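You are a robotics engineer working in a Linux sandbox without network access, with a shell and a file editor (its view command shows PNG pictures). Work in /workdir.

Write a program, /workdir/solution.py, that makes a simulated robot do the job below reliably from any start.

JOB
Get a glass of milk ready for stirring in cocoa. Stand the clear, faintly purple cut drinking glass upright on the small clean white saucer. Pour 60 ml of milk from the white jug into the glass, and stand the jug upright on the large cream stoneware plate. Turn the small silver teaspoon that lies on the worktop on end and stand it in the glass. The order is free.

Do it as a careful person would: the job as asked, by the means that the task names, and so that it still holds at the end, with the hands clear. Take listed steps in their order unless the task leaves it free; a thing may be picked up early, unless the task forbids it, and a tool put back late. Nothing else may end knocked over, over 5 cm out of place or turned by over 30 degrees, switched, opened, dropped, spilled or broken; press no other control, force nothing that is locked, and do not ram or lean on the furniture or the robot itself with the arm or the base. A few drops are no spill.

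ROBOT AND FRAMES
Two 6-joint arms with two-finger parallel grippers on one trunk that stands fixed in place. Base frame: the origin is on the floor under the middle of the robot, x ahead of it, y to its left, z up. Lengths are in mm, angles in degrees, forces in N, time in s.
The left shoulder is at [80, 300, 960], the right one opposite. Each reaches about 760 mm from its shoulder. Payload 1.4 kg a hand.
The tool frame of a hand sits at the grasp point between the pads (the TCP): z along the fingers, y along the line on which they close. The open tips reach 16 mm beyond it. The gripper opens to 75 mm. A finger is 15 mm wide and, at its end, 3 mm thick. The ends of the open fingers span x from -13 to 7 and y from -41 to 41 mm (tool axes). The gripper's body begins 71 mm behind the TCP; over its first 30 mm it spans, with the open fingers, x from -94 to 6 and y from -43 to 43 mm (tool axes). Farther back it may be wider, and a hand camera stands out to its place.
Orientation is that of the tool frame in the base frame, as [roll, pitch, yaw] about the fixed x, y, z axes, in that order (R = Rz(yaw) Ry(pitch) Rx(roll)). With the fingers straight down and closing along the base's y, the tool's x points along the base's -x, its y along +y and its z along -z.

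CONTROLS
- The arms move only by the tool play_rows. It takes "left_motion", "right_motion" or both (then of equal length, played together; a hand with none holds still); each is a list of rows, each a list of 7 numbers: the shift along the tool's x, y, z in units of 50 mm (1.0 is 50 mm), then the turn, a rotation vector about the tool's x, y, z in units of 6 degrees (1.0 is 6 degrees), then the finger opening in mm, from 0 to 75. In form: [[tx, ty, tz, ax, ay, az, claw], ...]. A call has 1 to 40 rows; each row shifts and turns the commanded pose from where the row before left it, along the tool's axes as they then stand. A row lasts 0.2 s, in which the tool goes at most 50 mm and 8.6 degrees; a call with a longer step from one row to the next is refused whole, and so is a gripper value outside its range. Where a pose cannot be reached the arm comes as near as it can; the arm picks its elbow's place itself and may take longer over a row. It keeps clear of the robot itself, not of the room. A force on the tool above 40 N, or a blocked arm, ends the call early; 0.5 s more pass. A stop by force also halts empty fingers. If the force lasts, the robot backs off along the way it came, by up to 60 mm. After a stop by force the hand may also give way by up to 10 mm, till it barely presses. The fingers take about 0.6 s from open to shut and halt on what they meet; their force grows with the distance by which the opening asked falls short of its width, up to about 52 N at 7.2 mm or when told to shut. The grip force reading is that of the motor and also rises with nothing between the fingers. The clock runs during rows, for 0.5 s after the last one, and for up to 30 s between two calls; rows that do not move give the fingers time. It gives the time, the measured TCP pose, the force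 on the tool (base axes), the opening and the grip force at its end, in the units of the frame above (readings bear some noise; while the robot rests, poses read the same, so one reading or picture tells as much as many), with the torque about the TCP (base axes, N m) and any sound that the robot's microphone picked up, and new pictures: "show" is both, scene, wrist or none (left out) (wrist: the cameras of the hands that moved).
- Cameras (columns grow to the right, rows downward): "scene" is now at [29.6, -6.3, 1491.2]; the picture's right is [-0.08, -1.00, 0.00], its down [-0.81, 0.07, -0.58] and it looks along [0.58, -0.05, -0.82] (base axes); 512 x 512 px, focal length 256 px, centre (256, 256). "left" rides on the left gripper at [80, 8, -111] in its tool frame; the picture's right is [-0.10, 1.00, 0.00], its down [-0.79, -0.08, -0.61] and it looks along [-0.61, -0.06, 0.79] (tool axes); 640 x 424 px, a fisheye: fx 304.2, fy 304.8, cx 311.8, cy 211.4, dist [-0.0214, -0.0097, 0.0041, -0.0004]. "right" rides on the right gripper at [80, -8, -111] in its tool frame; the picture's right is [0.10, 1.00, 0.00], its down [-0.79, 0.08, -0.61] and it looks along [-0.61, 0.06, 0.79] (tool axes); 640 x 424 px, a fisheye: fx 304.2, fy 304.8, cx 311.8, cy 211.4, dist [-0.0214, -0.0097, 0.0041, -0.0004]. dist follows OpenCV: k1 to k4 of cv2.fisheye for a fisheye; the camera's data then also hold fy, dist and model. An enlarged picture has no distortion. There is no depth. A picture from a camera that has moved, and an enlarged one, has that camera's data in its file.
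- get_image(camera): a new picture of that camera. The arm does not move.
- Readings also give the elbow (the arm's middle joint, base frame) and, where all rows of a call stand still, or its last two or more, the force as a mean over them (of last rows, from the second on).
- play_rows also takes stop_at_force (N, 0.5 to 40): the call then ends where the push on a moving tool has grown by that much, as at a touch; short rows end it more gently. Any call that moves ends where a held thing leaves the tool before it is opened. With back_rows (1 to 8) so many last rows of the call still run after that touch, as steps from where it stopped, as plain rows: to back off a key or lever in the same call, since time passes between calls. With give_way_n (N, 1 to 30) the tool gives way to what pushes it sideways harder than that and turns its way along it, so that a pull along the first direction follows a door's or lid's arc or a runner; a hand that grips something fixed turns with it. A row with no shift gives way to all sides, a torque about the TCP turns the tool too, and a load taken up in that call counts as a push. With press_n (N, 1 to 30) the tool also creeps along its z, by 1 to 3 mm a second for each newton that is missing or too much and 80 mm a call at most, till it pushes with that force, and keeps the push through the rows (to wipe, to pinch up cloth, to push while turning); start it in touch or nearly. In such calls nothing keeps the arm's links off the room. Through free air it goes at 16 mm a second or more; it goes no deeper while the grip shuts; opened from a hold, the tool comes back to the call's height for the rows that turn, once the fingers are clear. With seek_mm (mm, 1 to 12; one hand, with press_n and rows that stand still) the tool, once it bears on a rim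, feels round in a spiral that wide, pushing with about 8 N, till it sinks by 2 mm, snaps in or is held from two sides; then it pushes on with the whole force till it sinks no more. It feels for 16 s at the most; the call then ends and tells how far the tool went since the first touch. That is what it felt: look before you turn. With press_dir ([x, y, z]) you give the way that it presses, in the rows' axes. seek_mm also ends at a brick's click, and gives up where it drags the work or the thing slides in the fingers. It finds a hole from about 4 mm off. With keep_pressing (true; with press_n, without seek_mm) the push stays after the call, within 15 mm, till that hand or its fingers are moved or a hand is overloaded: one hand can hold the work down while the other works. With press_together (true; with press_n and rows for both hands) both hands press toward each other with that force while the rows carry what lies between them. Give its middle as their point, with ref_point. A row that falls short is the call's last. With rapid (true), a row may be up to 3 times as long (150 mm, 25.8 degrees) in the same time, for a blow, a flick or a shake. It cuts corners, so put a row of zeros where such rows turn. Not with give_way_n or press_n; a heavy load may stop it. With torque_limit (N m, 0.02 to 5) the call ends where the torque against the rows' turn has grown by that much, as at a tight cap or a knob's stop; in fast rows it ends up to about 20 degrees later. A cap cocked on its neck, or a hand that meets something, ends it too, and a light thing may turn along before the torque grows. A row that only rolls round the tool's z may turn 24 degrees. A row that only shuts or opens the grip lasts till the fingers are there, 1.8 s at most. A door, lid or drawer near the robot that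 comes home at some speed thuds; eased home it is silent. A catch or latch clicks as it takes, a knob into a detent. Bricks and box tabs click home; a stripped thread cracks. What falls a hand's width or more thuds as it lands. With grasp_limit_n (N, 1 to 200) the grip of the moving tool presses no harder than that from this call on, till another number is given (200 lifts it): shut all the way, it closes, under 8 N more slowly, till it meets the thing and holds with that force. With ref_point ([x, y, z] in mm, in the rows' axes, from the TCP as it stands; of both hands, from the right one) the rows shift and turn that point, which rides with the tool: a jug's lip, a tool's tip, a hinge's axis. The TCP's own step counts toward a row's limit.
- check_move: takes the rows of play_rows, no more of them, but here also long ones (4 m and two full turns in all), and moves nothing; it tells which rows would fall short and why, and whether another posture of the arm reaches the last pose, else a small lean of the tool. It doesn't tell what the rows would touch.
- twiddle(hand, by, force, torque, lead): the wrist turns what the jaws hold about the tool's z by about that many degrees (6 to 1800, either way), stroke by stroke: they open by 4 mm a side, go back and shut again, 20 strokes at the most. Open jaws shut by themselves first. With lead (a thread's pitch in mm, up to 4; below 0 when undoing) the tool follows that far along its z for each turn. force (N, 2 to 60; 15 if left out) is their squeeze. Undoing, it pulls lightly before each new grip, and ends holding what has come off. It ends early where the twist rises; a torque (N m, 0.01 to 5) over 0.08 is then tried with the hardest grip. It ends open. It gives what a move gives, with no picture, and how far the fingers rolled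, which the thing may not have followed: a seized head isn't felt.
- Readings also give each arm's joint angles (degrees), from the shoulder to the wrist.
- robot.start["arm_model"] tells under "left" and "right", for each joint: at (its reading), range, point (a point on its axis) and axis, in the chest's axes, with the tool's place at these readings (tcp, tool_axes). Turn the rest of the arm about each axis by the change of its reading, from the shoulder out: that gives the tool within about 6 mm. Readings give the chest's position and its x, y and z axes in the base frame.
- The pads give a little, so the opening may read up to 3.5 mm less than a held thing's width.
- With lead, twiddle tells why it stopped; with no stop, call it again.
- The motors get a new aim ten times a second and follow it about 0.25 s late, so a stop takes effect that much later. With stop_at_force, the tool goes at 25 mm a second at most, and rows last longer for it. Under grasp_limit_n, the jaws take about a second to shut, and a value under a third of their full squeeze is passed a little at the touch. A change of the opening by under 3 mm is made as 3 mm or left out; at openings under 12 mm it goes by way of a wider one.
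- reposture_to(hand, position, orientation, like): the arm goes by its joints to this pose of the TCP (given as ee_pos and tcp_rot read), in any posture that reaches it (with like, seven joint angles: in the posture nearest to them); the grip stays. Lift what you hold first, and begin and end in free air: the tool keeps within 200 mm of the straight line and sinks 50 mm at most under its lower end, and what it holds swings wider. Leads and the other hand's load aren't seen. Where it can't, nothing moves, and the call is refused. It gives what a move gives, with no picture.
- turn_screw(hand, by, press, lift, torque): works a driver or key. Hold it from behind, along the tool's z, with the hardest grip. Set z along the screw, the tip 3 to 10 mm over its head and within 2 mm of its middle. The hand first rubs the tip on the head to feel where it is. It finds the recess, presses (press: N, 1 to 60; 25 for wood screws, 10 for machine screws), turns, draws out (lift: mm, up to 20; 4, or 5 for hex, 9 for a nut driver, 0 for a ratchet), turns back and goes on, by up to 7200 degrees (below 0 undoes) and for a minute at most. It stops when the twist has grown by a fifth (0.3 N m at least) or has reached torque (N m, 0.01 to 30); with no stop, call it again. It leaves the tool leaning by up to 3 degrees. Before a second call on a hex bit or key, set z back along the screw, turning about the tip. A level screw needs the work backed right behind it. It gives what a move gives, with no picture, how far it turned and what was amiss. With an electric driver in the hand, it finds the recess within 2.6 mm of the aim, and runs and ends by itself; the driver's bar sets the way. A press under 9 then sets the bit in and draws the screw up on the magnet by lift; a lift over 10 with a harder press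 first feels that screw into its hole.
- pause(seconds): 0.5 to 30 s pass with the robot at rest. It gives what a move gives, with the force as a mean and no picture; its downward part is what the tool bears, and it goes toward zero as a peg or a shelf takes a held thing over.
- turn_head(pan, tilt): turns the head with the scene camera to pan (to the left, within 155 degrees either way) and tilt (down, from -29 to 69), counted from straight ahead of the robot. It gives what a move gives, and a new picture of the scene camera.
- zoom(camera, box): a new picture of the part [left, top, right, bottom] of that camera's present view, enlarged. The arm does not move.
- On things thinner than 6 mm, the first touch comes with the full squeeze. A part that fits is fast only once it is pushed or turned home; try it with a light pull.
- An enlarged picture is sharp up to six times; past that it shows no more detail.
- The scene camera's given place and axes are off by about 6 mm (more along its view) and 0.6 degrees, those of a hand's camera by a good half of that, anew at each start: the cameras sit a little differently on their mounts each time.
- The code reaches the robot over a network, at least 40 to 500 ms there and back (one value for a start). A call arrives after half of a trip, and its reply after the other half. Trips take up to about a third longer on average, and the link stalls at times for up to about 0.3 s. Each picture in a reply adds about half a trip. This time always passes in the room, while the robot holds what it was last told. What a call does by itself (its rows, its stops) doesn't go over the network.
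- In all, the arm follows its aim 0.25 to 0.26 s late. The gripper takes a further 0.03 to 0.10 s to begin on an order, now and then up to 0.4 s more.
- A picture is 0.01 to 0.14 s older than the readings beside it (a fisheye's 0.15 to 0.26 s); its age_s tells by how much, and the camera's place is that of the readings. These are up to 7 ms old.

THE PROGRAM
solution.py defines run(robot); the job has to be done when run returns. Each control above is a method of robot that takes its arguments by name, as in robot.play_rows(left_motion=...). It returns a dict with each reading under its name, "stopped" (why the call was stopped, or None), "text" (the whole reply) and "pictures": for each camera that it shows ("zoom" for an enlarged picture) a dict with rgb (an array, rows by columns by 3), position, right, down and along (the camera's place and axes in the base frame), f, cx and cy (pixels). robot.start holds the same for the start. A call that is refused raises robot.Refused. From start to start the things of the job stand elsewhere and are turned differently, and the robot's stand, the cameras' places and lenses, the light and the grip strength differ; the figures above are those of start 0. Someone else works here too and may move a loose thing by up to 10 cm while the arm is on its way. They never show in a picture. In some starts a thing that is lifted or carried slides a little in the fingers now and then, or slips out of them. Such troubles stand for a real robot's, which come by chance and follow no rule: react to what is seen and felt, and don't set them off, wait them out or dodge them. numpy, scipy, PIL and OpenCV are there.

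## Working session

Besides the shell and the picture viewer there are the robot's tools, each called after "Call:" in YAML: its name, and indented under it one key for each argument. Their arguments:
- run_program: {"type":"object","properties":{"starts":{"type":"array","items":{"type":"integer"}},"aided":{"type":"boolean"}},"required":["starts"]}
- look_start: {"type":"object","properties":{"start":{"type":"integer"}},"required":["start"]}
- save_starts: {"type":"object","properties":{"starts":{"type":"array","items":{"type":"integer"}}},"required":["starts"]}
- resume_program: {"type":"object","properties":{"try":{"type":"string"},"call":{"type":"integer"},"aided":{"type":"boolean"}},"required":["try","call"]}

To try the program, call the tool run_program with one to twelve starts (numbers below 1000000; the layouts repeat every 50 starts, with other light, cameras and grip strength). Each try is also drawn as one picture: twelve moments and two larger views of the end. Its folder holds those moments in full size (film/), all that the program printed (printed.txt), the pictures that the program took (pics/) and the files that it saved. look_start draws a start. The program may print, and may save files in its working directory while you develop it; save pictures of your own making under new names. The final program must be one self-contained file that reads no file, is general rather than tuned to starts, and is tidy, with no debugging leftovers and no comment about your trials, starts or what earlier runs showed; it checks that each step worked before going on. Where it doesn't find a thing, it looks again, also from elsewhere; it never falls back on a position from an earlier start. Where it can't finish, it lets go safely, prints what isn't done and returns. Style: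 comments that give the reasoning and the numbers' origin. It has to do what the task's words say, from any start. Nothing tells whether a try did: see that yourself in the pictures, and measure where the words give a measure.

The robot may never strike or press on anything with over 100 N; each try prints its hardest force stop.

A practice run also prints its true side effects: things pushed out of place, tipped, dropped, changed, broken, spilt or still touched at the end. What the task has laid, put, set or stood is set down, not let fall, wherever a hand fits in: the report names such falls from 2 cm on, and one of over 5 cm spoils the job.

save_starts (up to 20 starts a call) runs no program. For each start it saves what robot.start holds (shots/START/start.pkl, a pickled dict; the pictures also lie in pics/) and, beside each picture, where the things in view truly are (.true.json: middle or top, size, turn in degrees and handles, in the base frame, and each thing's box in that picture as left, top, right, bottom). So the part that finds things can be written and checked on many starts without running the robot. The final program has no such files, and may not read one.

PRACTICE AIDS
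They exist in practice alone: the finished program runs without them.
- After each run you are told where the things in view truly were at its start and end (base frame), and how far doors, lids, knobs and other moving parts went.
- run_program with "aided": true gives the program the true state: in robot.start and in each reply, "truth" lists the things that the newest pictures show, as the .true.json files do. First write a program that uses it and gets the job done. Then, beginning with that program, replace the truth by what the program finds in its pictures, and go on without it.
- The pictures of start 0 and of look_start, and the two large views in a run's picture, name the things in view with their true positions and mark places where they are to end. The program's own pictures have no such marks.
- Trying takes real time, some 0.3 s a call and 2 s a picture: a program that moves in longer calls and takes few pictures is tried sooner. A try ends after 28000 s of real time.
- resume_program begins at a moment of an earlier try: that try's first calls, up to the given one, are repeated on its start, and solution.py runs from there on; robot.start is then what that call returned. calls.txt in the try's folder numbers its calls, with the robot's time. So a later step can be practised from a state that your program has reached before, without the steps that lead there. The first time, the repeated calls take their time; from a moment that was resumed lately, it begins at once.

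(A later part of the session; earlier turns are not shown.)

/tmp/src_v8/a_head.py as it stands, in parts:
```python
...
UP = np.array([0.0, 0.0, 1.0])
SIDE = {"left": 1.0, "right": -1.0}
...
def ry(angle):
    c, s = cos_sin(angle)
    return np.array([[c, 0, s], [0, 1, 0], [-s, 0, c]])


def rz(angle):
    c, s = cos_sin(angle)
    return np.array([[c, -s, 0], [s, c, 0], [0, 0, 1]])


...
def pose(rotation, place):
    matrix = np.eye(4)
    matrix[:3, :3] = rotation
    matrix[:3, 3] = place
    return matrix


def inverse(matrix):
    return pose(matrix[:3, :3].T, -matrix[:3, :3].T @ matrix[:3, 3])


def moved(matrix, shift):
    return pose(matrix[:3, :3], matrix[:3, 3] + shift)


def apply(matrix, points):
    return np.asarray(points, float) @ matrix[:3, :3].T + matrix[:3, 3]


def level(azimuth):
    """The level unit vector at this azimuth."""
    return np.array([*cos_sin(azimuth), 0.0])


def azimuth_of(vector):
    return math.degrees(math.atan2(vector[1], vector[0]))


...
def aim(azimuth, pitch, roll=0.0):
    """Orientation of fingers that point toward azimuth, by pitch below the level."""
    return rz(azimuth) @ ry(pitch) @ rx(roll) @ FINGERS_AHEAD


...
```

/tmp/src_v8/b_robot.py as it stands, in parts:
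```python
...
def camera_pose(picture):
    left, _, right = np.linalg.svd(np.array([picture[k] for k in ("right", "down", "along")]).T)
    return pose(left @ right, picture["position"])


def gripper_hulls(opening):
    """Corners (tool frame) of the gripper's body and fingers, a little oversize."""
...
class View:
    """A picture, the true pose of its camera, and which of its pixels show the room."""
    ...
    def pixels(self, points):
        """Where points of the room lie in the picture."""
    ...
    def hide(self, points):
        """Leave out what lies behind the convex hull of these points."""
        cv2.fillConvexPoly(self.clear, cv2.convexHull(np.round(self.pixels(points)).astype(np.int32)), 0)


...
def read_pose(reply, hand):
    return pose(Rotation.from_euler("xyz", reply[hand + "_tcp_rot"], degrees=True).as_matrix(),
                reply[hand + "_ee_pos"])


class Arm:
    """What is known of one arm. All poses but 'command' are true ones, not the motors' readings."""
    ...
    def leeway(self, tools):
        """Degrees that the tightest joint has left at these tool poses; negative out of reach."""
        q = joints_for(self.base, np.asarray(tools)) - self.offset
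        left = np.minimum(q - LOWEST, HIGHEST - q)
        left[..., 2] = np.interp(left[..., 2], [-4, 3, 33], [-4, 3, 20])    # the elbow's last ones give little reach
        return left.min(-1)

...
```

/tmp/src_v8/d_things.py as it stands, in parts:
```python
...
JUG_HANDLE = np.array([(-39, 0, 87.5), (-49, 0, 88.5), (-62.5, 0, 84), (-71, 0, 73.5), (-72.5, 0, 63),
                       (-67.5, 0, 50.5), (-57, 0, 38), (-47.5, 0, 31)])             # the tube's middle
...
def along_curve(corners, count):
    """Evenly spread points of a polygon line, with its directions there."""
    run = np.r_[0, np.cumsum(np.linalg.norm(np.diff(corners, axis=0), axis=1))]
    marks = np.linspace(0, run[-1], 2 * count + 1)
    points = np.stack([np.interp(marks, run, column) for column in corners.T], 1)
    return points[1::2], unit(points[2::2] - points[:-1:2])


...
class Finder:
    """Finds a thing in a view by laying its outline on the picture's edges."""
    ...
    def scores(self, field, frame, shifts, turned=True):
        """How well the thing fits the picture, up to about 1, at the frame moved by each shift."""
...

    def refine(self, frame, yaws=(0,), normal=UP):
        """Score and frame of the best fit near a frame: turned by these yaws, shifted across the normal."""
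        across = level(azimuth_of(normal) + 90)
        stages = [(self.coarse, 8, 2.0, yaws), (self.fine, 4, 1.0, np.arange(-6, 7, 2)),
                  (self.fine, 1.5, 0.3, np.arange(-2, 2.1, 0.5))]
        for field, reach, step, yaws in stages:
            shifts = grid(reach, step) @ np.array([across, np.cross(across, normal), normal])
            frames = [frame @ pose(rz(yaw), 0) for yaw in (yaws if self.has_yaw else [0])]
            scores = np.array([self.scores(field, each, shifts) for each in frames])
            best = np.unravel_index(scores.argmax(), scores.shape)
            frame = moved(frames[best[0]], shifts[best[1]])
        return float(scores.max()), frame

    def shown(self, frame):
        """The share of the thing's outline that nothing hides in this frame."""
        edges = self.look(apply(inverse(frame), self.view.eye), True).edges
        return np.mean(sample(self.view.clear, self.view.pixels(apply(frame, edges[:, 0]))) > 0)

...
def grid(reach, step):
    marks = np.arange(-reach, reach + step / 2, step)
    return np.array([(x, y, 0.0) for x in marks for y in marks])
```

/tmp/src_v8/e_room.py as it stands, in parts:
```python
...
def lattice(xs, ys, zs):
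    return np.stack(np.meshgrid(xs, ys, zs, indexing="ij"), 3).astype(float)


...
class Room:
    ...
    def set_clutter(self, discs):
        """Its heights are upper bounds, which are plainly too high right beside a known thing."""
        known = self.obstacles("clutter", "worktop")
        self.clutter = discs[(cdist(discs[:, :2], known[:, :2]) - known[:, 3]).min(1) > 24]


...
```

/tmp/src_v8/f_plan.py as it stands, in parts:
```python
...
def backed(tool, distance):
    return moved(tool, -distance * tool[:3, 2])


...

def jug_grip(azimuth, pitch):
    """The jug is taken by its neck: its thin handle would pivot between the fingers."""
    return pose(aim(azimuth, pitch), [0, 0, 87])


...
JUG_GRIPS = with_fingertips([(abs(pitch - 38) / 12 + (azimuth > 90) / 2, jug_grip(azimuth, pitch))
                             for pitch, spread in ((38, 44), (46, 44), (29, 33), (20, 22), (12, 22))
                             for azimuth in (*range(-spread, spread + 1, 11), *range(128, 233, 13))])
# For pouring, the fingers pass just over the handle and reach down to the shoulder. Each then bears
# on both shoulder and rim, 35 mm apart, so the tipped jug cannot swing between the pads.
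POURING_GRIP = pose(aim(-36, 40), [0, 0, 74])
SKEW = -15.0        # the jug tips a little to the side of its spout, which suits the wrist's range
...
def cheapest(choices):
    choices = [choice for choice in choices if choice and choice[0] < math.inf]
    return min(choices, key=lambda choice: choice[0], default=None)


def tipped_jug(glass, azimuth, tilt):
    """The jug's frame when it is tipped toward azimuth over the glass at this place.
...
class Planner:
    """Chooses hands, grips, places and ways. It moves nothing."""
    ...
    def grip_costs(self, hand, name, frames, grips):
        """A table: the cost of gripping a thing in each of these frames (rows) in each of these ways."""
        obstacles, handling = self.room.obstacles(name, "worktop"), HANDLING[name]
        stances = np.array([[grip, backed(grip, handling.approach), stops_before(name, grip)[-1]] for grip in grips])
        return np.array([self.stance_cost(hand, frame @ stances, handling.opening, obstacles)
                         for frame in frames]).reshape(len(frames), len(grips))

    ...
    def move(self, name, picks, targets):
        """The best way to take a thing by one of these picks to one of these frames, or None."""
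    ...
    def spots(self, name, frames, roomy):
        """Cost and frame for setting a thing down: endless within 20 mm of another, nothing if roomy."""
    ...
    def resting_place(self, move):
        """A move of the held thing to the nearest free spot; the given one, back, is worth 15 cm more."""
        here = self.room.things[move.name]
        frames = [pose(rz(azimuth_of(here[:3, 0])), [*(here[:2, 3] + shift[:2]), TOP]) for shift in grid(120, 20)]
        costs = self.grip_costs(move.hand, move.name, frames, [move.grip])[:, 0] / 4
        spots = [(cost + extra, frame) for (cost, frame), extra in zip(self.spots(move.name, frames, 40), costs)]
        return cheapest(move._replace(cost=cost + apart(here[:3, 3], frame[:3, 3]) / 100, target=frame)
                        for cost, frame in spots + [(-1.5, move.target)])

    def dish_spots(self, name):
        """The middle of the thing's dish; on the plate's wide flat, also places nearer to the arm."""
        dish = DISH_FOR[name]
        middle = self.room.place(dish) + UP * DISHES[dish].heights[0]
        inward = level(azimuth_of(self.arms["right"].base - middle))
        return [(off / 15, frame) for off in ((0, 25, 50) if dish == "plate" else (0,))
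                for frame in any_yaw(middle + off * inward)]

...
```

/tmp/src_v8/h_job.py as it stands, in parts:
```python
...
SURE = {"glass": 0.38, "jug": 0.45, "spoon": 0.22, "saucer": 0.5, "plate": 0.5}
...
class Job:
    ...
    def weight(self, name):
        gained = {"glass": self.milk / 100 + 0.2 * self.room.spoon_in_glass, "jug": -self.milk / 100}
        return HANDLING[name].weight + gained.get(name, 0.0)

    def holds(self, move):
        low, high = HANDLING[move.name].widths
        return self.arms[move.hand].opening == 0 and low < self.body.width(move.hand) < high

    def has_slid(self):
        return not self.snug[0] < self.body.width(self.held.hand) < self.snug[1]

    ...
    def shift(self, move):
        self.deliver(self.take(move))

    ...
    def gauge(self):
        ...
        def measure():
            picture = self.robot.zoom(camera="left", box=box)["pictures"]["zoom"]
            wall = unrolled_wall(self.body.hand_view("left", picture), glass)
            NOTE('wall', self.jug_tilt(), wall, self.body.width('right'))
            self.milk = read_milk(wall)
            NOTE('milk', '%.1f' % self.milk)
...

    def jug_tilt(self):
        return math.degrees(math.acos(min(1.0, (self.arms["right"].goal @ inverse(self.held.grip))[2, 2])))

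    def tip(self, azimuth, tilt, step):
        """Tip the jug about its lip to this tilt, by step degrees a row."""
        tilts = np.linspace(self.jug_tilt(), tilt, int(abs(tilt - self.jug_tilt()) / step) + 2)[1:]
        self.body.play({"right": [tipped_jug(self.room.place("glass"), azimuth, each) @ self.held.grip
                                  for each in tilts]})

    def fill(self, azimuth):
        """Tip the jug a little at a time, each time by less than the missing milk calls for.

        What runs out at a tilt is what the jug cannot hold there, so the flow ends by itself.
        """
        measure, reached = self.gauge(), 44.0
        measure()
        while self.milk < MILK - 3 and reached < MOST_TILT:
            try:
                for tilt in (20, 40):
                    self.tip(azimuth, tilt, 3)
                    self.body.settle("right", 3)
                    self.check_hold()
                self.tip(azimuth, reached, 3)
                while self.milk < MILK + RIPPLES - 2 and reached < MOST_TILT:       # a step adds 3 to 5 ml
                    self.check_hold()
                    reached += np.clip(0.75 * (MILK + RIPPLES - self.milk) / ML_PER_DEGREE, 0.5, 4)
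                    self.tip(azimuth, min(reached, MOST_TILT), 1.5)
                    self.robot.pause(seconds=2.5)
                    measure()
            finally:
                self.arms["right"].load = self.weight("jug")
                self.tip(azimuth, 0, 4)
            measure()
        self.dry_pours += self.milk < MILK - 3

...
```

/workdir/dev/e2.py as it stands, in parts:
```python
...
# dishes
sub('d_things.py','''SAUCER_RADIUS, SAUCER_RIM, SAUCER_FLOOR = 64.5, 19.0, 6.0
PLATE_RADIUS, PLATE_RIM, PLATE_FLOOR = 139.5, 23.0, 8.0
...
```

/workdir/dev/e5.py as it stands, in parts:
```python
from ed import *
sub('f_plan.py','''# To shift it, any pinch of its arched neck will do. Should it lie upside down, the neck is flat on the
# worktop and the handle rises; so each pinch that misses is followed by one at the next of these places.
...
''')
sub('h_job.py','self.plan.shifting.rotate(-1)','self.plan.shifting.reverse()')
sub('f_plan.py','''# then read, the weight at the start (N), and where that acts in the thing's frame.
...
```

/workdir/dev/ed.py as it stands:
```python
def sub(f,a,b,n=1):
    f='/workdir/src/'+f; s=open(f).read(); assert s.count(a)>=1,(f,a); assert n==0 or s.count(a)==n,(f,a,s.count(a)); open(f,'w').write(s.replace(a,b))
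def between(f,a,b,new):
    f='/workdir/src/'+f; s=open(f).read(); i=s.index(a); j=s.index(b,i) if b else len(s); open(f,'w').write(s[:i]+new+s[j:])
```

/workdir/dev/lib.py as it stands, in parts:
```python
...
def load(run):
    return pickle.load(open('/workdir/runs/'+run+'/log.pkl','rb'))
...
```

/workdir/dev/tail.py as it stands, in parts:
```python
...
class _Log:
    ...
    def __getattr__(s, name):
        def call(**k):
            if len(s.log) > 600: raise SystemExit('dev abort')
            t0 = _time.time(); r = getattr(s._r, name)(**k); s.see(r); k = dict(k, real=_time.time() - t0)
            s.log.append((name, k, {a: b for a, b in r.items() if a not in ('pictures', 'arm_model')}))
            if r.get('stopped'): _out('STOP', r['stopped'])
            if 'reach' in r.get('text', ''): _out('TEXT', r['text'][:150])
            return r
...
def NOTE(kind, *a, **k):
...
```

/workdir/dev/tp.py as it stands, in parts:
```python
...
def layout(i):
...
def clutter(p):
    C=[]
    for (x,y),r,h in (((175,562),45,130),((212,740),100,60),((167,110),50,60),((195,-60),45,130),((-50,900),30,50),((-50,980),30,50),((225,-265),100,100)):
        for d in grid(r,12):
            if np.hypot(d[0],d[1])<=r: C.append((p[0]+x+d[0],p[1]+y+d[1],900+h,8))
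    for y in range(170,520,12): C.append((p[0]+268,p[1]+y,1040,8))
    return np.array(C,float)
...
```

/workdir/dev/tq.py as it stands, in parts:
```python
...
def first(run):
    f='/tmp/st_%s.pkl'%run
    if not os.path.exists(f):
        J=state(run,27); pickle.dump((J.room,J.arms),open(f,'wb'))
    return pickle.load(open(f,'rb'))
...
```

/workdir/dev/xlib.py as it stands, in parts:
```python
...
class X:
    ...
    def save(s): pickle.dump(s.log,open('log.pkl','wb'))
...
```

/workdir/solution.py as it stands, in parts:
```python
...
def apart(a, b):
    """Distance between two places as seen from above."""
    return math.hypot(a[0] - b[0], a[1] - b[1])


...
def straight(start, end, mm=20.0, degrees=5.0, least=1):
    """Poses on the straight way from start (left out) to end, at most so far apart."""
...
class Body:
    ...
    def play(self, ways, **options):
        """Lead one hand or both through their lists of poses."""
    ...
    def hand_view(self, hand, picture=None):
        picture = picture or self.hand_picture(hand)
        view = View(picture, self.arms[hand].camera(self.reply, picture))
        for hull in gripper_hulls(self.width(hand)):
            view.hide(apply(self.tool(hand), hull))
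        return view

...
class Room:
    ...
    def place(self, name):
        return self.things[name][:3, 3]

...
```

View /tmp/d1.png

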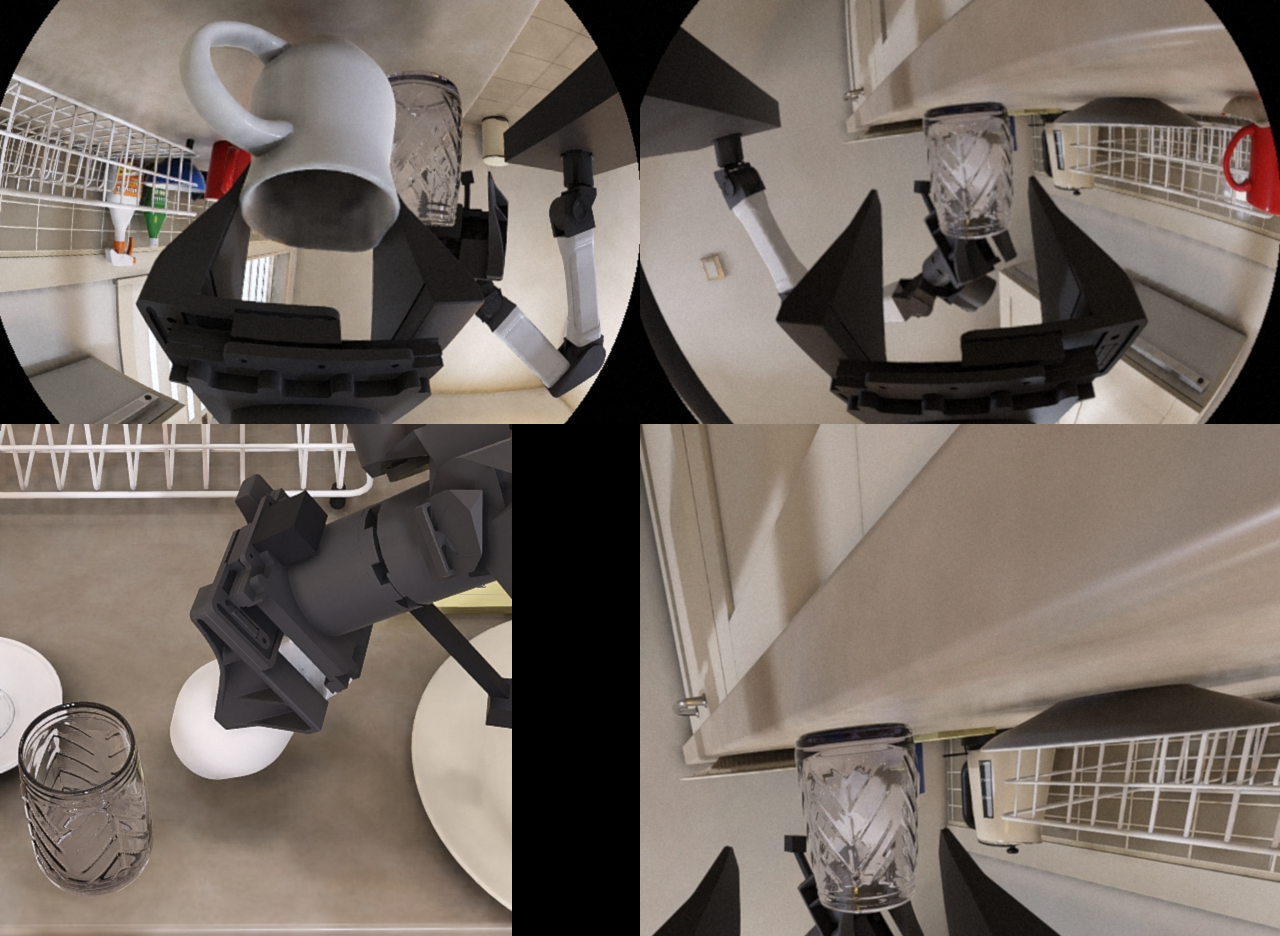

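```bash
cd /workdir; grep -n "def straight" -A14 src/a_head.py; cat dev/lib.py; cat dev/ed.py; cd dev; cat > t70.py <<'EOF'
from lib import *
import cv2
from PIL import Image
d=pickle.load(open('/workdir/runs/032_start49/diag.pkl','rb'))
r=d['start']; pic=d['right']['pictures']['right']
tool=read_pose(r,'right'); view=View(pic,camera_pose(pic))
for h in gripper_hulls(r['right_grip_width']): view.hide(apply(tool,h))
t=time.time()
F=Finder(view,'jug',tool[:3,3]); grip=POURING_GRIP
for field,reach,step,swings in ((F.coarse,36,3,range(-75,76,5)),(F.coarse,8,2,range(-9,10,3)),(F.fine,3,1,range(-4,5))):
    shifts=grid(reach,step)@tool[:3,[0,2,1]].T
    frames=[tool@pose(ry(s),0)@inverse(grip) for s in swings]
    S=np.array([F.scores(field,e,shifts) for e in frames])
    b=np.unravel_index(S.argmax(),S.shape); fr=moved(frames[b[0]],shifts[b[1]]); grip=inverse(fr)@tool
    print(list(swings)[b[0]],S.max(),S.max(1).round(2)); print(grip[:3,3],np.degrees(np.arcsin(-grip[2,2])),'tilt',np.degrees(np.arccos(fr[2,2])),apply(fr,[-20,0,50]))
print(time.time()-t)
im=view.rgb.copy(); L=F.look(apply(inverse(fr),view.eye),True)
for p in view.pixels(apply(fr,np.concatenate([L.edges,L.further])[:,0])): cv2.circle(im,tuple(np.round(p).astype(int).tolist()),2,(255,0,0),-1)
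im[view.clear==0]//=2
Image.fromarray(im).resize((1280,848)).save('/tmp/d2.png')
EOF
python t70.py
```

```text
103:def straight(start, end, mm=20.0, degrees=5.0, least=1):
104-    """Poses on the straight way from start (left out) to end, at most so far apart."""
105-    shift, angle = gap(start, end)
106-    count = math.ceil(max(1, least, shift / mm, angle / degrees))
107-    vector = turn_vector(start[:3, :3].T @ end[:3, :3])
108-    return [pose(start[:3, :3] @ turn(vector * s), start[:3, 3] + (end[:3, 3] - start[:3, 3]) * s)
109-            for s in np.arange(1, count + 1) / count]
110-
111-
112-# ------------------------------------------------------------------------------------------------
113-# The arm as a mechanism
114-# ------------------------------------------------------------------------------------------------
115-# Joints: base yaw, shoulder, elbow, wrist pitch, wrist yaw, roll. Lengths and ranges are those of
116-# robot.start["arm_model"]; the elbow's range stops short of the straight arm, at 14 degrees.
117-
import sys,pickle,glob,time,types,numpy as np,cv2
src=''.join(open(f).read() for f in sorted(glob.glob('/workdir/src/[a-z]_*.py')))
import os
if open('/workdir/dev/built.py').read()!=src: open('/tmp/b%d'%os.getpid(),'w').write(src); os.system('cp /tmp/b%d /workdir/dev/.b%d; mv /workdir/dev/.b%d /workdir/dev/built.py'%((os.getpid(),)*3))
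import built as S
from built import *
np.set_printoptions(precision=2,suppress=True,linewidth=170)
class Replay:
    def __init__(s,L): s.L=L; s.start=L[0][2]
def load(run):
    return pickle.load(open('/workdir/runs/'+run+'/log.pkl','rb'))
def truth(r,name):
    for t in r.get('truth',[]):
        if t['name']==name: return t
def setup(run):
    L=load(run); b=Body(Replay(L)); c,b.head_error=pickle.load(open('/workdir/runs/'+run+'/cal.pkl','rb'))
    for h,a in b.arms.items(): a.offset,a.bend,a.mount,a.base=c[h]
    b.head_picture=[r for n,k,r in L if n=='turn_head'][0]['pictures']['scene']
    d=pickle.load(open('/workdir/runs/'+run+'/scene.pkl','rb'))
    hv=View(dict(rgb=d['rgb'],f=d['focal'][0],cx=d['centre'][0]+.5,cy=d['centre'][1]+.5),camera_pose(b.head_picture)@b.head_error)
    T={}
    for n,k,r in L:
        for t in r.get('truth',[]): T.setdefault(t['name'],t)
    G={}
    for k,n in dict(glass='drinking glass',saucer='saucer',jug='milk jug',plate='large stoneware plate',spoon='teaspoon').items():
        t=T[n]; c=np.array(t['centre'][:2]+[900.]); y=t['yaw']
        if k=='jug': c=c-20*level(y); y=wrap(y+180)
        G[k]=(c,y)
    return L,b,hv,G
RUNS=['014_start23']+['015_start%d'%i for i in (2,4,7,8,11,18,24,28,36,38)]
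def crop(v,n,F,size=300,span=None,pts=True):
    e,pl,bu,fu=LOOKS[n](apply(inverse(F),v.eye),True); e=np.concatenate([e,fu]); P=v.pixels(apply(F,e[:,0])); lo,hi=P.min(0),P.max(0); c=(lo+hi)/2; s=size/((hi-lo).max()*1.25) if span is None else size/span
    M=np.array([[s,0,size/2-s*c[0]],[0,s,size/2-s*c[1]]]); im=cv2.warpAffine(v.rgb[...,::-1].copy(),M,(size,size),flags=cv2.INTER_CUBIC)
    if pts:
        for p in (P-c)*s+size/2: cv2.circle(im,(int(round(p[0])),int(round(p[1]))),1,(0,255,0),-1)
    return im
def sheet(ims,cols,name='a'):
    while len(ims)%cols: ims.append(ims[0]*0)
    cv2.imwrite('/workdir/v/'+name+'.png',np.vstack([np.hstack(ims[i:i+cols]) for i in range(0,len(ims),cols)]))
def notes(run): return pickle.load(open(glob.glob('/workdir/runs/'+run+'*/log.pkl')[0] if '_start' not in run else '/workdir/runs/'+run+'/log.pkl','rb'))
def asview(d):
    v=View.__new__(View); v.__dict__.update(d); return v
def overlay(v,n,F,col=(0,255,0),im=None):
    im=v.rgb[...,::-1].copy() if im is None else im
    e,pl,bu,fu=LOOKS[n](apply(inverse(F),v.eye),True); e=np.concatenate([e,fu])
    for p in v.pixels(apply(F,e[:,0])): cv2.circle(im,(int(round(p[0])),int(round(p[1]))),1,col,-1)
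    return im
def state(run,idx):
    """Job with the room as surveyed from the logged views up to call idx (last two views)."""
    L,N=notes(run); S.NOTE=lambda *a,**k:None
    J=Job.__new__(Job); J.room=Room(); J.arms={h:Arm(h,L[0][2]) for h in SIDE}; J.plan=Planner(J.arms,J.room); J.milk=0; J.dry_pours=0; J.spoon_taken=False; J.refuted=[]; J.held=None
    for i,kind,a,k in N:
        if kind=='cal':
            for h,m in J.arms.items(): m.offset,m.bend,m.mount,m.base=k[h]; m.goal=PARK[h]
    k=[k for i,kind,a,k in N if kind=='view' and i<=idx][-1]
    v=asview(dict(k['view'],clear=k['view']['clear'].copy())); J.whole_view=lambda:v; J.look_around=lambda n:False; J.survey(); J.truth=k['truth']
    return J
def sub(f,a,b,n=1):
    f='/workdir/src/'+f; s=open(f).read(); assert s.count(a)>=1,(f,a); assert n==0 or s.count(a)==n,(f,a,s.count(a)); open(f,'w').write(s.replace(a,b))
def between(f,a,b,new):
    f='/workdir/src/'+f; s=open(f).read(); i=s.index(a); j=s.index(b,i) if b else len(s); open(f,'w').write(s[:i]+new+s[j:])
-30 0.5212756907384556 [0.26 0.28 0.39 0.27 0.32 0.37 0.34 0.37 0.46 0.52 0.46 0.3  0.22 0.19 0.22 0.14 0.15 0.14 0.1  0.17 0.18 0.24 0.16 0.18 0.19 0.22 0.21 0.19 0.14 0.19 0.17]
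[ 9.74 -7.08 84.77] 70.00000000000001 tilt 29.80521823315196 [464.97 -25.04 959.2 ]
0 0.5227460736759569 [0.28 0.4  0.48 0.52 0.52 0.44 0.29]
[ 9.74 -7.08 84.77] 70.00000000000001 tilt 29.80521823315196 [464.97 -25.04 959.2 ]
-1 0.36244418166144693 [0.28 0.32 0.36 0.36 0.34 0.29 0.25 0.24 0.2 ]
[ 8.19 -5.95 87.28] 71.00000000000003 tilt 30.805096091027835 [466.03 -21.49 957.91]
0.7202515602111816
```

View /tmp/d2.png

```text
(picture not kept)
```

```bash
cd /workdir/dev; cat > t71.py <<'EOF'
from lib import *
import tp
from scipy.spatial import ConvexHull
s,T=tp.layout(48);R=Room();R.things=T;R.edge=T['plate'][0,3]-150+4;R.set_clutter(tp.clutter(T['plate'][:3,3]))
P=Planner({h:Arm(h,s) for h in SIDE},R)
H=along_curve(np.vstack([[(-30,0,86)],JUG_HANDLE]),40)[0]
def clear(g):
    best=99
    for op,backs in ((75,range(0,80,5)),(67,[0]),(60,[0])):
        for b in backs:
            p=apply(inverse(backed(g,b)),H)
            for side in (1,-1):
                # true-size finger
                c=[(x,y,16) for x in (-7,6) for y in (0,3)]+[(x,y,z) for x in (-18,7) for y,z in ((25,-40),(28,-66),(-8,-66))]+[(x,y,z) for x,z in ((-16,0),(-62,-66)) for y in (0,4)]
                e=ConvexHull((np.array(c)+[0,op/2,0])*[1,side,1]).equations
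                best=min(best,((p@e[:,:3].T+e[:,3]).max(1)).min()-5)
    return best
for az,pi,z,bk in [(-22,12,87,0),(-22,20,87,0),(-33,29,87,0),(-44,38,87,0),(-128,12,87,0),(-128,38,87,0),(-128,20,87,7)]+[(a,p,z,b) for a in (-124,-120,-116,-110) for p in (12,16,20) for z,b in ((87,7),(87,10),(78,7),(74,7))]+[(a,p,z,b) for a,p in ((-30,12),(-33,16),(-36,20),(-40,20),(-44,24),(-48,24),(-50,29)) for z,b in ((87,0),(92,0),(90,7))]:
    g=backed(pose(aim(az,pi),[0,0,z]),bk)
    c=P.grip_costs('right','jug',[T['jug']],[g])[0,0]
    print(az,pi,z,bk,'tcp z %.0f clear %.1f'%(g[2,3],clear(g)),'cost %.1f'%c,'lee %.1f'%P.arms['right'].leeway([T['jug']@g,T['jug']@backed(g,110)]).min())
EOF
python t71.py
```

```text
-22 12 87 0 tcp z 87 clear -1.2 cost inf lee -4.0
-22 20 87 0 tcp z 87 clear 2.2 cost inf lee -4.0
-33 29 87 0 tcp z 87 clear 2.7 cost inf lee -4.0
-44 38 87 0 tcp z 87 clear 3.1 cost inf lee -4.0
-128 12 87 0 tcp z 87 clear -0.6 cost inf lee 12.6
-128 38 87 0 tcp z 87 clear -0.2 cost inf lee -4.0
-128 20 87 7 tcp z 89 clear 4.3 cost inf lee -4.0
-124 12 87 7 tcp z 88 clear 3.2 cost inf lee 19.4
-124 12 87 10 tcp z 89 clear 6.2 cost inf lee 19.9
-124 12 78 7 tcp z 79 clear 2.4 cost inf lee 20.0
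-124 12 74 7 tcp z 75 clear 5.2 cost inf lee 20.0
-124 16 87 7 tcp z 89 clear 3.0 cost inf lee 14.0
-124 16 87 10 tcp z 90 clear 6.0 cost inf lee 14.6
-124 16 78 7 tcp z 80 clear 2.8 cost inf lee 15.4
-124 16 74 7 tcp z 76 clear 5.4 cost inf lee 16.0
-124 20 87 7 tcp z 89 clear 2.7 cost 7.8 lee 4.2
-124 20 87 10 tcp z 90 clear 5.7 cost 6.4 lee 5.6
-124 20 78 7 tcp z 80 clear 3.1 cost inf lee 7.6
-124 20 74 7 tcp z 76 clear 5.5 cost inf lee 8.7
-120 12 87 7 tcp z 88 clear 1.4 cost inf lee 20.0
-120 12 87 10 tcp z 89 clear 4.4 cost inf lee 20.0
-120 12 78 7 tcp z 79 clear 1.1 cost inf lee 20.0
-120 12 74 7 tcp z 75 clear 3.9 cost inf lee 20.0
-120 16 87 7 tcp z 89 clear 1.2 cost inf lee 19.1
-120 16 87 10 tcp z 90 clear 4.2 cost inf lee 19.6
-120 16 78 7 tcp z 80 clear 1.4 cost inf lee 20.0
-120 16 74 7 tcp z 76 clear 4.0 cost inf lee 20.0
-120 20 87 7 tcp z 89 clear 0.9 cost 3.5 lee 13.2
-120 20 87 10 tcp z 90 clear 3.9 cost 3.5 lee 13.9
-120 20 78 7 tcp z 80 clear 1.6 cost inf lee 14.8
-120 20 74 7 tcp z 76 clear 4.0 cost inf lee 15.4
-116 12 87 7 tcp z 88 clear -0.4 cost inf lee 20.0
-116 12 87 10 tcp z 89 clear 2.6 cost inf lee 20.0
-116 12 78 7 tcp z 79 clear -0.3 cost inf lee 20.0
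-116 12 74 7 tcp z 75 clear 2.5 cost inf lee 20.0
-116 16 87 7 tcp z 89 clear -0.6 cost inf lee 20.0
-116 16 87 10 tcp z 90 clear 2.4 cost inf lee 20.0
-116 16 78 7 tcp z 80 clear -0.1 cost inf lee 20.0
-116 16 74 7 tcp z 76 clear 2.5 cost inf lee 20.0
-116 20 87 7 tcp z 89 clear -0.9 cost 3.2 lee 18.0
-116 20 87 10 tcp z 90 clear 2.1 cost 3.1 lee 18.6
-116 20 78 7 tcp z 80 clear 0.1 cost inf lee 19.2
-116 20 74 7 tcp z 76 clear 2.4 cost inf lee 19.7
-110 12 87 7 tcp z 88 clear -3.4 cost inf lee 20.0
-110 12 87 10 tcp z 89 clear -0.4 cost inf lee 20.0
-110 12 78 7 tcp z 79 clear -2.5 cost inf lee 20.0
-110 12 74 7 tcp z 75 clear 0.3 cost inf lee 20.0
-110 16 87 7 tcp z 89 clear -3.5 cost inf lee 20.0
-110 16 87 10 tcp z 90 clear -0.5 cost inf lee 20.0
-110 16 78 7 tcp z 80 clear -2.4 cost inf lee 20.0
-110 16 74 7 tcp z 76 clear 0.2 cost inf lee 20.0
-110 20 87 7 tcp z 89 clear -3.7 cost 3.0 lee 20.0
-110 20 87 10 tcp z 90 clear -0.7 cost 3.0 lee 20.0
-110 20 78 7 tcp z 80 clear -2.4 cost inf lee 20.0
-110 20 74 7 tcp z 76 clear -0.0 cost inf lee 20.0
-30 12 87 0 tcp z 87 clear -4.4 cost inf lee 14.8
-30 12 92 0 tcp z 92 clear 0.0 cost 3.5 lee 14.1
-30 12 90 7 tcp z 91 clear -1.5 cost 3.3 lee 15.7
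-33 16 87 0 tcp z 87 clear -2.5 cost 1.5 lee 13.2
-33 16 92 0 tcp z 92 clear 1.7 cost 1.6 lee 12.3
-33 16 90 7 tcp z 92 clear 0.1 cost 1.5 lee 14.2
-36 20 87 0 tcp z 87 clear -1.3 cost 0.8 lee 10.5
-36 20 92 0 tcp z 92 clear 2.9 cost 1.2 lee 9.3
-36 20 90 7 tcp z 92 clear 1.4 cost 0.7 lee 11.7
-40 20 87 0 tcp z 87 clear -2.0 cost 0.3 lee 15.9
-40 20 92 0 tcp z 92 clear 2.2 cost 0.4 lee 15.1
-40 20 90 7 tcp z 92 clear 0.7 cost 0.2 lee 17.0
-44 24 87 0 tcp z 87 clear -1.2 cost 0.5 lee 13.7
-44 24 92 0 tcp z 92 clear 3.1 cost 0.6 lee 12.7
-44 24 90 7 tcp z 93 clear 1.3 cost 0.4 lee 14.9
-48 24 87 0 tcp z 87 clear -1.9 cost 0.2 lee 17.3
-48 24 92 0 tcp z 92 clear 2.4 cost 0.3 lee 16.5
-48 24 90 7 tcp z 93 clear 0.7 cost 0.1 lee 18.4
-50 29 87 0 tcp z 87 clear -0.9 cost 1.1 lee 9.5
-50 29 92 0 tcp z 92 clear 3.5 cost 1.9 lee 7.9
-50 29 90 7 tcp z 93 clear 1.8 cost 0.7 lee 11.0
```

```bash
cd /workdir/dev; cat > e90.py <<'EOF'
from ed import *
between('d_things.py','    def refine(self, frame','    def shown(self','''    def best(self, field, frames, shifts):
        """Score and frame of the best fit among these frames, each moved by each shift."""
        scores = np.array([self.scores(field, frame, shifts) for frame in frames])
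        row, column = np.unravel_index(scores.argmax(), scores.shape)
        return float(scores.max()), moved(frames[row], shifts[column])

    def refine(self, frame, yaws=(0,), normal=UP):
        """Score and frame of the best fit near a frame: turned by these yaws, shifted across the normal."""
        across = level(azimuth_of(normal) + 90)
        stages = [(self.coarse, 8, 2.0, yaws), (self.fine, 4, 1.0, np.arange(-6, 7, 2)),
                  (self.fine, 1.5, 0.3, np.arange(-2, 2.1, 0.5))]
        for field, reach, step, yaws in stages:
            score, frame = self.best(field, [frame @ pose(rz(yaw), 0) for yaw in (yaws if self.has_yaw else [0])],
                                     grid(reach, step) @ np.array([across, np.cross(across, normal), normal]))
        return score, frame

    def regrip(self, tool, grip):
        """Score and grip of a held thing that may have slid between the pads and swung about them."""
        for reach, step, swings in ((36, 3, range(-75, 76, 5)), (12, 2, range(-9, 10, 3)), (4, 1, range(-4, 5))):
            marks = np.arange(-reach, reach + 1, step)
            frames = [tool @ pose(ry(swing), 0) @ inverse(grip) @ pose(rz(yaw), 0)
                      for swing in swings for yaw in (-2 * step, 0, 2 * step)]
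            score, frame = self.best(self.coarse, frames, lattice(marks, (-step, 0, step), marks).reshape(-1, 3)
                                     @ tool[:3, :3].T)
            grip = inverse(frame) @ tool
        return score, grip

''')
sub('f_plan.py','''def jug_grip(azimuth, pitch):
    """The jug is taken by its neck: its thin handle would pivot between the fingers."""
    return pose(aim(azimuth, pitch), [0, 0, 87])
''','''def jug_grip(azimuth, pitch, height=87):
    """The jug is taken by its neck: its thin handle would pivot between the fingers."""
    return pose(aim(azimuth, pitch), [0, 0, height])
''')
sub('f_plan.py','''*range(128, 233, 13))])
''','''*range(128, 233, 13))])
# Taken 5 mm higher, flat fingers pass over the handle too; but little then is left for a slide.
JUG_GRIPS += [(5.5, jug_grip(azimuth, pitch, 92)) for pitch in (20, 26) for azimuth in (-46, -35, 35, 46)]
''')
EOF
python e90.py; cat > t72.py <<'EOF'
from lib import *
import cv2
from PIL import Image
d=pickle.load(open('/workdir/runs/032_start49/diag.pkl','rb'))
r=d['start']; pic=d['right']['pictures']['right']
tool=read_pose(r,'right'); view=View(pic,camera_pose(pic))
for h in gripper_hulls(r['right_grip_width']): view.hide(apply(tool,h))
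t=time.time()
F=Finder(view,'jug',tool[:3,3]); sc,grip=F.regrip(tool,POURING_GRIP); fr=tool@inverse(grip)
print(sc,grip[:3,3],np.degrees(np.arcsin(-grip[2,2])),azimuth_of(grip[:3,2]),'tilt',np.degrees(np.arccos(fr[2,2])),apply(fr,[-20,0,50]),time.time()-t)
im=view.rgb.copy(); L=F.look(apply(inverse(fr),view.eye),True)
for p in view.pixels(apply(fr,np.concatenate([L.edges,L.further])[:,0])): cv2.circle(im,tuple(np.round(p).astype(int).tolist()),1,(255,0,0),-1)
Image.fromarray(im[:300,120:520]).resize((800,600)).save('/tmp/d2.png')
EOF
python t72.py & python -c "import tp; print(tp.sim(48))"; wait
```

```text
0.6956466592039993 [  8.74 -11.91  83.56] 74.00000000000001 -42.00000000000001 tilt 33.80476886283317 [464.08 -23.2  959.18] 6.2607269287109375
 jR[11.9 32/26>5/26 @530,-430]P gL[5.3 -42/35>2/35 @446,-176] POUR[1.5 g0.0 w-14] sL[5.6 8/78>-16/78 @498,242] sL[0.6 -99/90>0/0 @450,-181]t0 gL[3.0 -9/35>-25/35 @566,-47] OK 20s
```

View /tmp/d2.png

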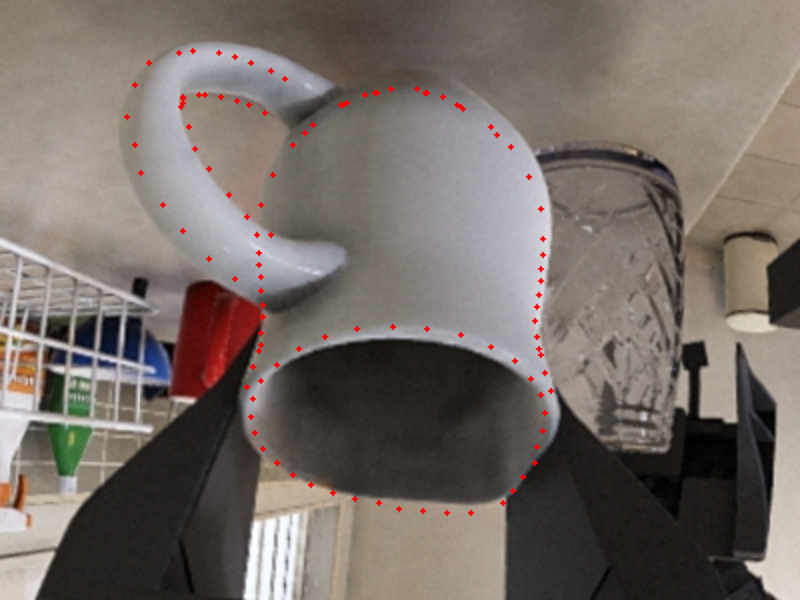

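```bash
cd /workdir/dev; cat > e91.py <<'EOF'
from ed import *
between('d_things.py','    def regrip(self','    def shown(self','''    def grip_shown(self, tool, grip):
        """Score and grip of a held thing that may have slid between the pads and swung about them."""
        for reach, step, swings, slack in ((36, 3, range(-75, 76, 5), [0]), (10, 2, range(-9, 10, 3), [-2, 0, 2]),
                                           (3, 1, range(-3, 4), [-1, 0, 1])):
            marks = np.arange(-reach, reach + 1, step)
            frames = [tool @ pose(ry(swing), 0) @ inverse(grip) @ pose(rz(2 * yaw), 0)
                      for swing in swings for yaw in slack]
            score, frame = self.best(self.coarse, frames, lattice(marks, slack, marks).reshape(-1, 3) @ tool[:3, :3].T)
            grip = inverse(frame) @ tool
        return score, grip

''')
between('h_job.py','    def jug_tilt(self','    def fill(self','''    def tip(self, azimuth, tilt, step):
        """Tip the jug about its lip to this tilt, by step degrees a row. If it hangs askew, it is righted first."""
        arm, grip = self.arms["right"], self.held.grip
        axis = (arm.goal @ inverse(grip))[:3, 2]
        now = max(0.0, math.degrees(math.atan2(axis @ level(azimuth), axis[2])))
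        tools = [tipped_jug(self.room.place("glass"), azimuth, each) @ grip
                 for each in np.linspace(now, tilt, int(abs(tilt - now) / step) + 2)]
        self.body.play({"right": straight(arm.goal, tools[0], 8, 4)[:-1] + tools[1:]})

    def tip_back(self, azimuth):
        """Bring the jug upright. In a slide it swings between the pads; the hand's camera shows how far."""
        self.arms["right"].load = self.weight("jug")
        if not self.has_slid():
            self.tip(azimuth, 0, 4)
        for _ in range(2 if self.has_slid() else 0):            # the second look checks the first
            view, tool = self.body.hand_view("right"), self.body.tool("right")
            score, grip = Finder(view, "jug", tool[:3, 3]).grip_shown(tool, self.held.grip)
            NOTE('grip', score, grip[:3, 3], np.degrees(np.arcsin(-grip[2, 2])), azimuth_of(grip[:3, 2]))
            NOTE('held', 'jug', tool @ inverse(grip))
            if score > SURE["jug"] and self.holds(self.held):
                self.held = self.held._replace(grip=grip)
            self.tip(azimuth, 0, 4)

''')
sub('h_job.py','''                self.arms["right"].load = self.weight("jug")
                self.tip(azimuth, 0, 4)
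''','''                self.tip_back(azimuth)
''')
sub('h_job.py',"NOTE('wall', self.jug_tilt(), wall,","NOTE('wall', 0, wall,")
between('f_plan.py','        costs = self.grip_costs(move.hand, move.name, frames, [move.grip])','    def dish_spots','''        spots = self.spots(move.name, frames, 40) + [(-1.5, move.target)]
        costs = np.minimum(self.grip_costs(move.hand, move.name, frames + [move.target], [move.grip])[:, 0] / 4, 9)
        return cheapest(move._replace(cost=cost + extra + apart(here[:3, 3], frame[:3, 3]) / 100, target=frame)
                        for (cost, frame), extra in zip(spots, costs))

''')
EOF
python e91.py; sed -i 's/F.regrip/F.grip_shown/' t72.py; python t72.py; grep -n "jug_tilt" ../src/*; cd ..; bash dev/mk.sh; sed -i 's/len(s.log) > 600/len(s.log) > 100/' solution.py
```

```text
0.6931865135358392 [  8.8  -11.96  83.44] 74.00000000000001 -42.00000000000007 tilt 33.80476886283317 [464.04 -23.33 959.24] 0.9636900424957275
2112 solution.py
```

Call:
run_program:
  starts: [49,48]
  aided: true

```text
start 49: the program crashed; ended at 198 s after 100 calls; force stops 0; side effects: milk jug tipped; milk jug is still touched; picture: runs/033_start49/film.png
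truly, at the start (base frame, mm): drinking glass middle [528.0, 419.0, 955.0], turned 170.0 degrees; saucer middle [499.0, 180.0, 910.0], turned -77.0 degrees; milk jug middle [475.0, -18.0, 950.0], turned -99.0 degrees; large stoneware plate middle [444.0, -259.0, 912.0], turned 90.0 degrees; teaspoon middle [396.0, 318.0, 907.0], turned -27.0 degrees; purple glass top [528.0, 419.0, 908.0], turned 170.0 degrees; dish brush middle [430.0, 700.0, 920.0], turned -90.0 degrees
truly, at the end (base frame, mm): drinking glass middle [396.0, 89.0, 955.0], turned 171.0 degrees; saucer middle [499.0, 180.0, 910.0], turned -77.0 degrees; milk jug middle [422.0, 23.0, 1078.0], turned -108.0 degrees; large stoneware plate middle [444.0, -259.0, 912.0], turned 90.0 degrees; teaspoon middle [396.0, 318.0, 907.0], turned -27.0 degrees; purple glass top [396.0, 89.0, 908.0], turned 171.0 degrees; mug middle [655.0, 282.0, 947.0], turned -115.0 degrees; notepad middle [647.0, -170.0, 904.0], turned -90.0 degrees; side plate middle [692.0, 460.0, 910.0], turned -90.0 degrees
truly, parts that move: kitchen scale tare button slides from 0 (shut) to 2 (open) mm: -0 at the start, -0 to -0 on the way, -0 at the end; kettle switch turns from 0 (shut) to 14 (open) degrees: 0 at the start, 0 to 0 on the way, 0 at the end; kettle lid turns from 0 (shut) to 82 (open) degrees: -0 at the start, -0 to -0 on the way, -0 at the end; wall cupboard light button slides from 0 (shut) to 2 (open) mm: -0 at the start, -0 to -0 on the way, -0 at the end
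dev abort

start 48: the program crashed; ended at 242 s after 100 calls; force stops 0; side effects: milk jug is still touched; picture: runs/033_start48/film.png
truly, at the start (base frame, mm): drinking glass middle [524.0, 256.0, 955.0], turned 130.0 degrees; saucer middle [566.0, -47.0, 910.0], turned -93.0 degrees; milk jug middle [698.0, -141.0, 950.0], turned -86.0 degrees; large stoneware plate middle [530.0, -430.0, 912.0], turned -90.0 degrees; teaspoon middle [431.0, 11.0, 907.0], turned 60.0 degrees; purple glass top [524.0, 256.0, 908.0], turned 130.0 degrees; dish brush middle [480.0, 550.0, 920.0], turned -90.0 degrees; notepad middle [697.0, -320.0, 904.0], turned -90.0 degrees; left crockery cupboard door middle [427.0, 293.0, 506.0], turned to 0.0 degrees (shut 0.0, open 108.0); mug middle [705.0, 132.0, 947.0], turned -115.0 degrees; side plate middle [742.0, 310.0, 910.0], turned -90.0 degrees; right crockery cupboard door middle [427.0, -115.0, 506.0], turned to 0.0 degrees (shut 0.0, open 108.0)
truly, at the end (base frame, mm): drinking glass middle [445.0, -113.0, 955.0], turned 59.0 degrees; saucer middle [566.0, -47.0, 910.0], turned -93.0 degrees; milk jug middle [457.0, -240.0, 976.0], turned -90.0 degrees; large stoneware plate middle [530.0, -430.0, 912.0], turned -90.0 degrees; teaspoon middle [431.0, 11.0, 907.0], turned 60.0 degrees; purple glass top [445.0, -113.0, 908.0], turned 59.0 degrees; notepad middle [697.0, -320.0, 904.0], turned -90.0 degrees; mug middle [725.0, -490.0, 947.0], turned -120.0 degrees
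truly, parts that move: left crockery cupboard door turns from 0 (shut) to 108 (open) degrees: 0 at the start, 0 to 0 on the way, 0 at the end; right crockery cupboard door turns from 0 (shut) to 108 (open) degrees: 0 at the start, 0 to 0 on the way, 0 at the end; kettle switch turns from 0 (shut) to 14 (open) degrees: 0 at the start, 0 to 0 on the way, 0 at the end; kettle lid turns from 0 (shut) to 82 (open) degrees: -0 at the start, -0 to -0 on the way, -0 at the end; wall cupboard light button slides from 0 (shut) to 2 (open) mm: -0 at the start, -0 to -0 on the way, -0 at the end
dev abort
```

```bash
cd /workdir; for d in $(ls -d runs/* | tail -2); do echo $d; grep -v "^.* find\| leg " $d/notes.txt | cut -c1-170; done; cd dev; python final.py; cp final_build.py ../solution.py
```

```text
runs/033_start48
23 t70 cal (array([ 0.7, -0.1, -0.1, -1.9, -2.2,  3.7]), array([ 52.6, 299.4, 964.5])) (array([-0.5, -0.2, -0. , -0.2,  1.6,  0.1]), array([  60.9, -301.7,  962.8]))
26 t70 == shift jug right 12.3 [ 447. -210.  900.]
28 t102 confirm jug 0.67 [ 697. -124.  896.] err [ 0.1 -2.9 -4.2] -1 moved [ 2.3 -3. ] rival 0.67
30 t105 confirm jug 0.53 [ 697. -125.  896.] err [-0.  -3.6 -3.6] -2 moved [-0.2 -0.7] rival 0.53
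35 t113 at grip jug right [-1.4  1.  -0.6] 0.3 w 75.0
36 t114 gripped 61.8 92.0
44 t128 at set jug right [1.6 0.4 2.8] 0.7 w 61.8
51 t137 == shift glass left 7.1 [ 445. -110.  900.]
53 t155 confirm glass 0.68 [523. 257. 901.] err [-1.1  0.7  1.2]  moved [0.6 0.7] rival 0.68
55 t158 confirm glass 0.66 [523. 259. 901.] err [-0.7  2.7  0.9]  moved [0.5 2. ] rival 0.66
61 t166 at grip glass left [ 0.2 -0.9  0.2] 0.2 w 75.0
62 t168 gripped 66.4 90.0
71 t182 at set glass left [-0.3 -2.5  1.4] 0.8 w 66.4
78 t193 == pour jug right 0.0 [ 458. -225.  925.]
84 t220 confirm jug 0.50 [ 452. -208.  900.] err [-0.3 -1.9 -0.3] 0 moved [ 1.9 -2.1] rival 0.50
86 t223 confirm jug 0.56 [ 452. -209.  900.] err [-1.  -2.3 -0.3] -1 moved [-0.1 -0.1] rival 0.56
91 t230 at grip jug right [-0.3 -0.7  1. ] 0.4 w 74.8
92 t232 gripped 63.2 75.0
93 t232 confirm glass 0.56 [ 446. -112.  903.] err [0.5 0.5 2.7]  moved [ 5.7 -2.2] rival 0.56
99 t240 confirm glass 0.73 [ 441. -110.  899.] err [-3.7  2.6 -0.8]  moved [ 1.5 -0.1] rival 0.73
100 t240 end real 752 cpu 74
runs/033_start49
23 t59 cal (array([ 0.7,  0.1,  0. ,  0.7, -2.5,  1.2]), array([ 64.8, 301.6, 963. ])) (array([-0.8,  0.3,  0. , -1. ,  1.6, -0.9]), array([  58.1, -298.5,  967.4]))
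26 t59 == shift glass left 5.5 [391.  88. 900.]
28 t90 confirm glass 0.64 [527. 417. 898.] err [-1.1 -2.  -1.6]  moved [-0.6  1. ] rival 0.64
30 t92 confirm glass 0.62 [526. 418. 897.] err [-2.  -1.2 -2.5]  moved [-0.9  0.7] rival 0.62
35 t97 at grip glass left [-1.6  0.3 -1.7] 0.5 w 75.1
36 t98 gripped 67.7 88.0
46 t110 at set glass left [-0.2  0.6  2.5] 0.7 w 67.7
53 t120 == pour jug right 0.0 [456. -10. 925.]
57 t141 confirm jug 0.81 [479.   1. 901.] err [ 1.3 -0.8  0.9] -2 moved [0.1 0.5] rival 0.81
59 t143 confirm jug 0.72 [480.   1. 901.] err [ 1.5 -0.6  0.6] -2 moved [0.2 0.2] rival 0.72
61 t146 at grip jug right [-0.6 -0.5 -0.8] 0.3 w 75.1
62 t148 gripped 64.3 73.0
63 t148 confirm glass 0.51 [394.  95. 899.] err [-2.   6.  -0.7]  moved [-1.7  6. ] rival 0.51
67 t153 confirm glass 0.72 [397.  89. 899.] err [ 1.   0.5 -0.7]  moved [1.3 0.5] rival 0.72
69 t153 wall 0 64.3
69 t153 milk 0.0
75 t162 wall 0 64.3
75 t162 milk 0.0
78 t167 wall 0 64.3
78 t167 milk 0.0
81 t171 wall 0 64.3
81 t171 milk 0.0
84 t175 wall 0 64.3
84 t175 milk 0.0
87 t180 wall 0 64.3
87 t180 milk 0.0
90 t184 wall 0 64.3
90 t184 milk 20.7
93 t188 wall 0 64.3
93 t188 milk 34.4
96 t193 wall 0 63.9
96 t193 milk 50.0
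99 t197 wall 0 63.9
99 t197 milk 58.5
100 t198 end real 637 cpu 62
unused ['_', '__init__']
local unused glass_look {'turned'}
local unused spoon_look {'eye'}
local unused saucer_look {'eye', 'turned'}
local unused plate_look {'eye', 'turned'}
undefined set()
lines 2032 long []
```

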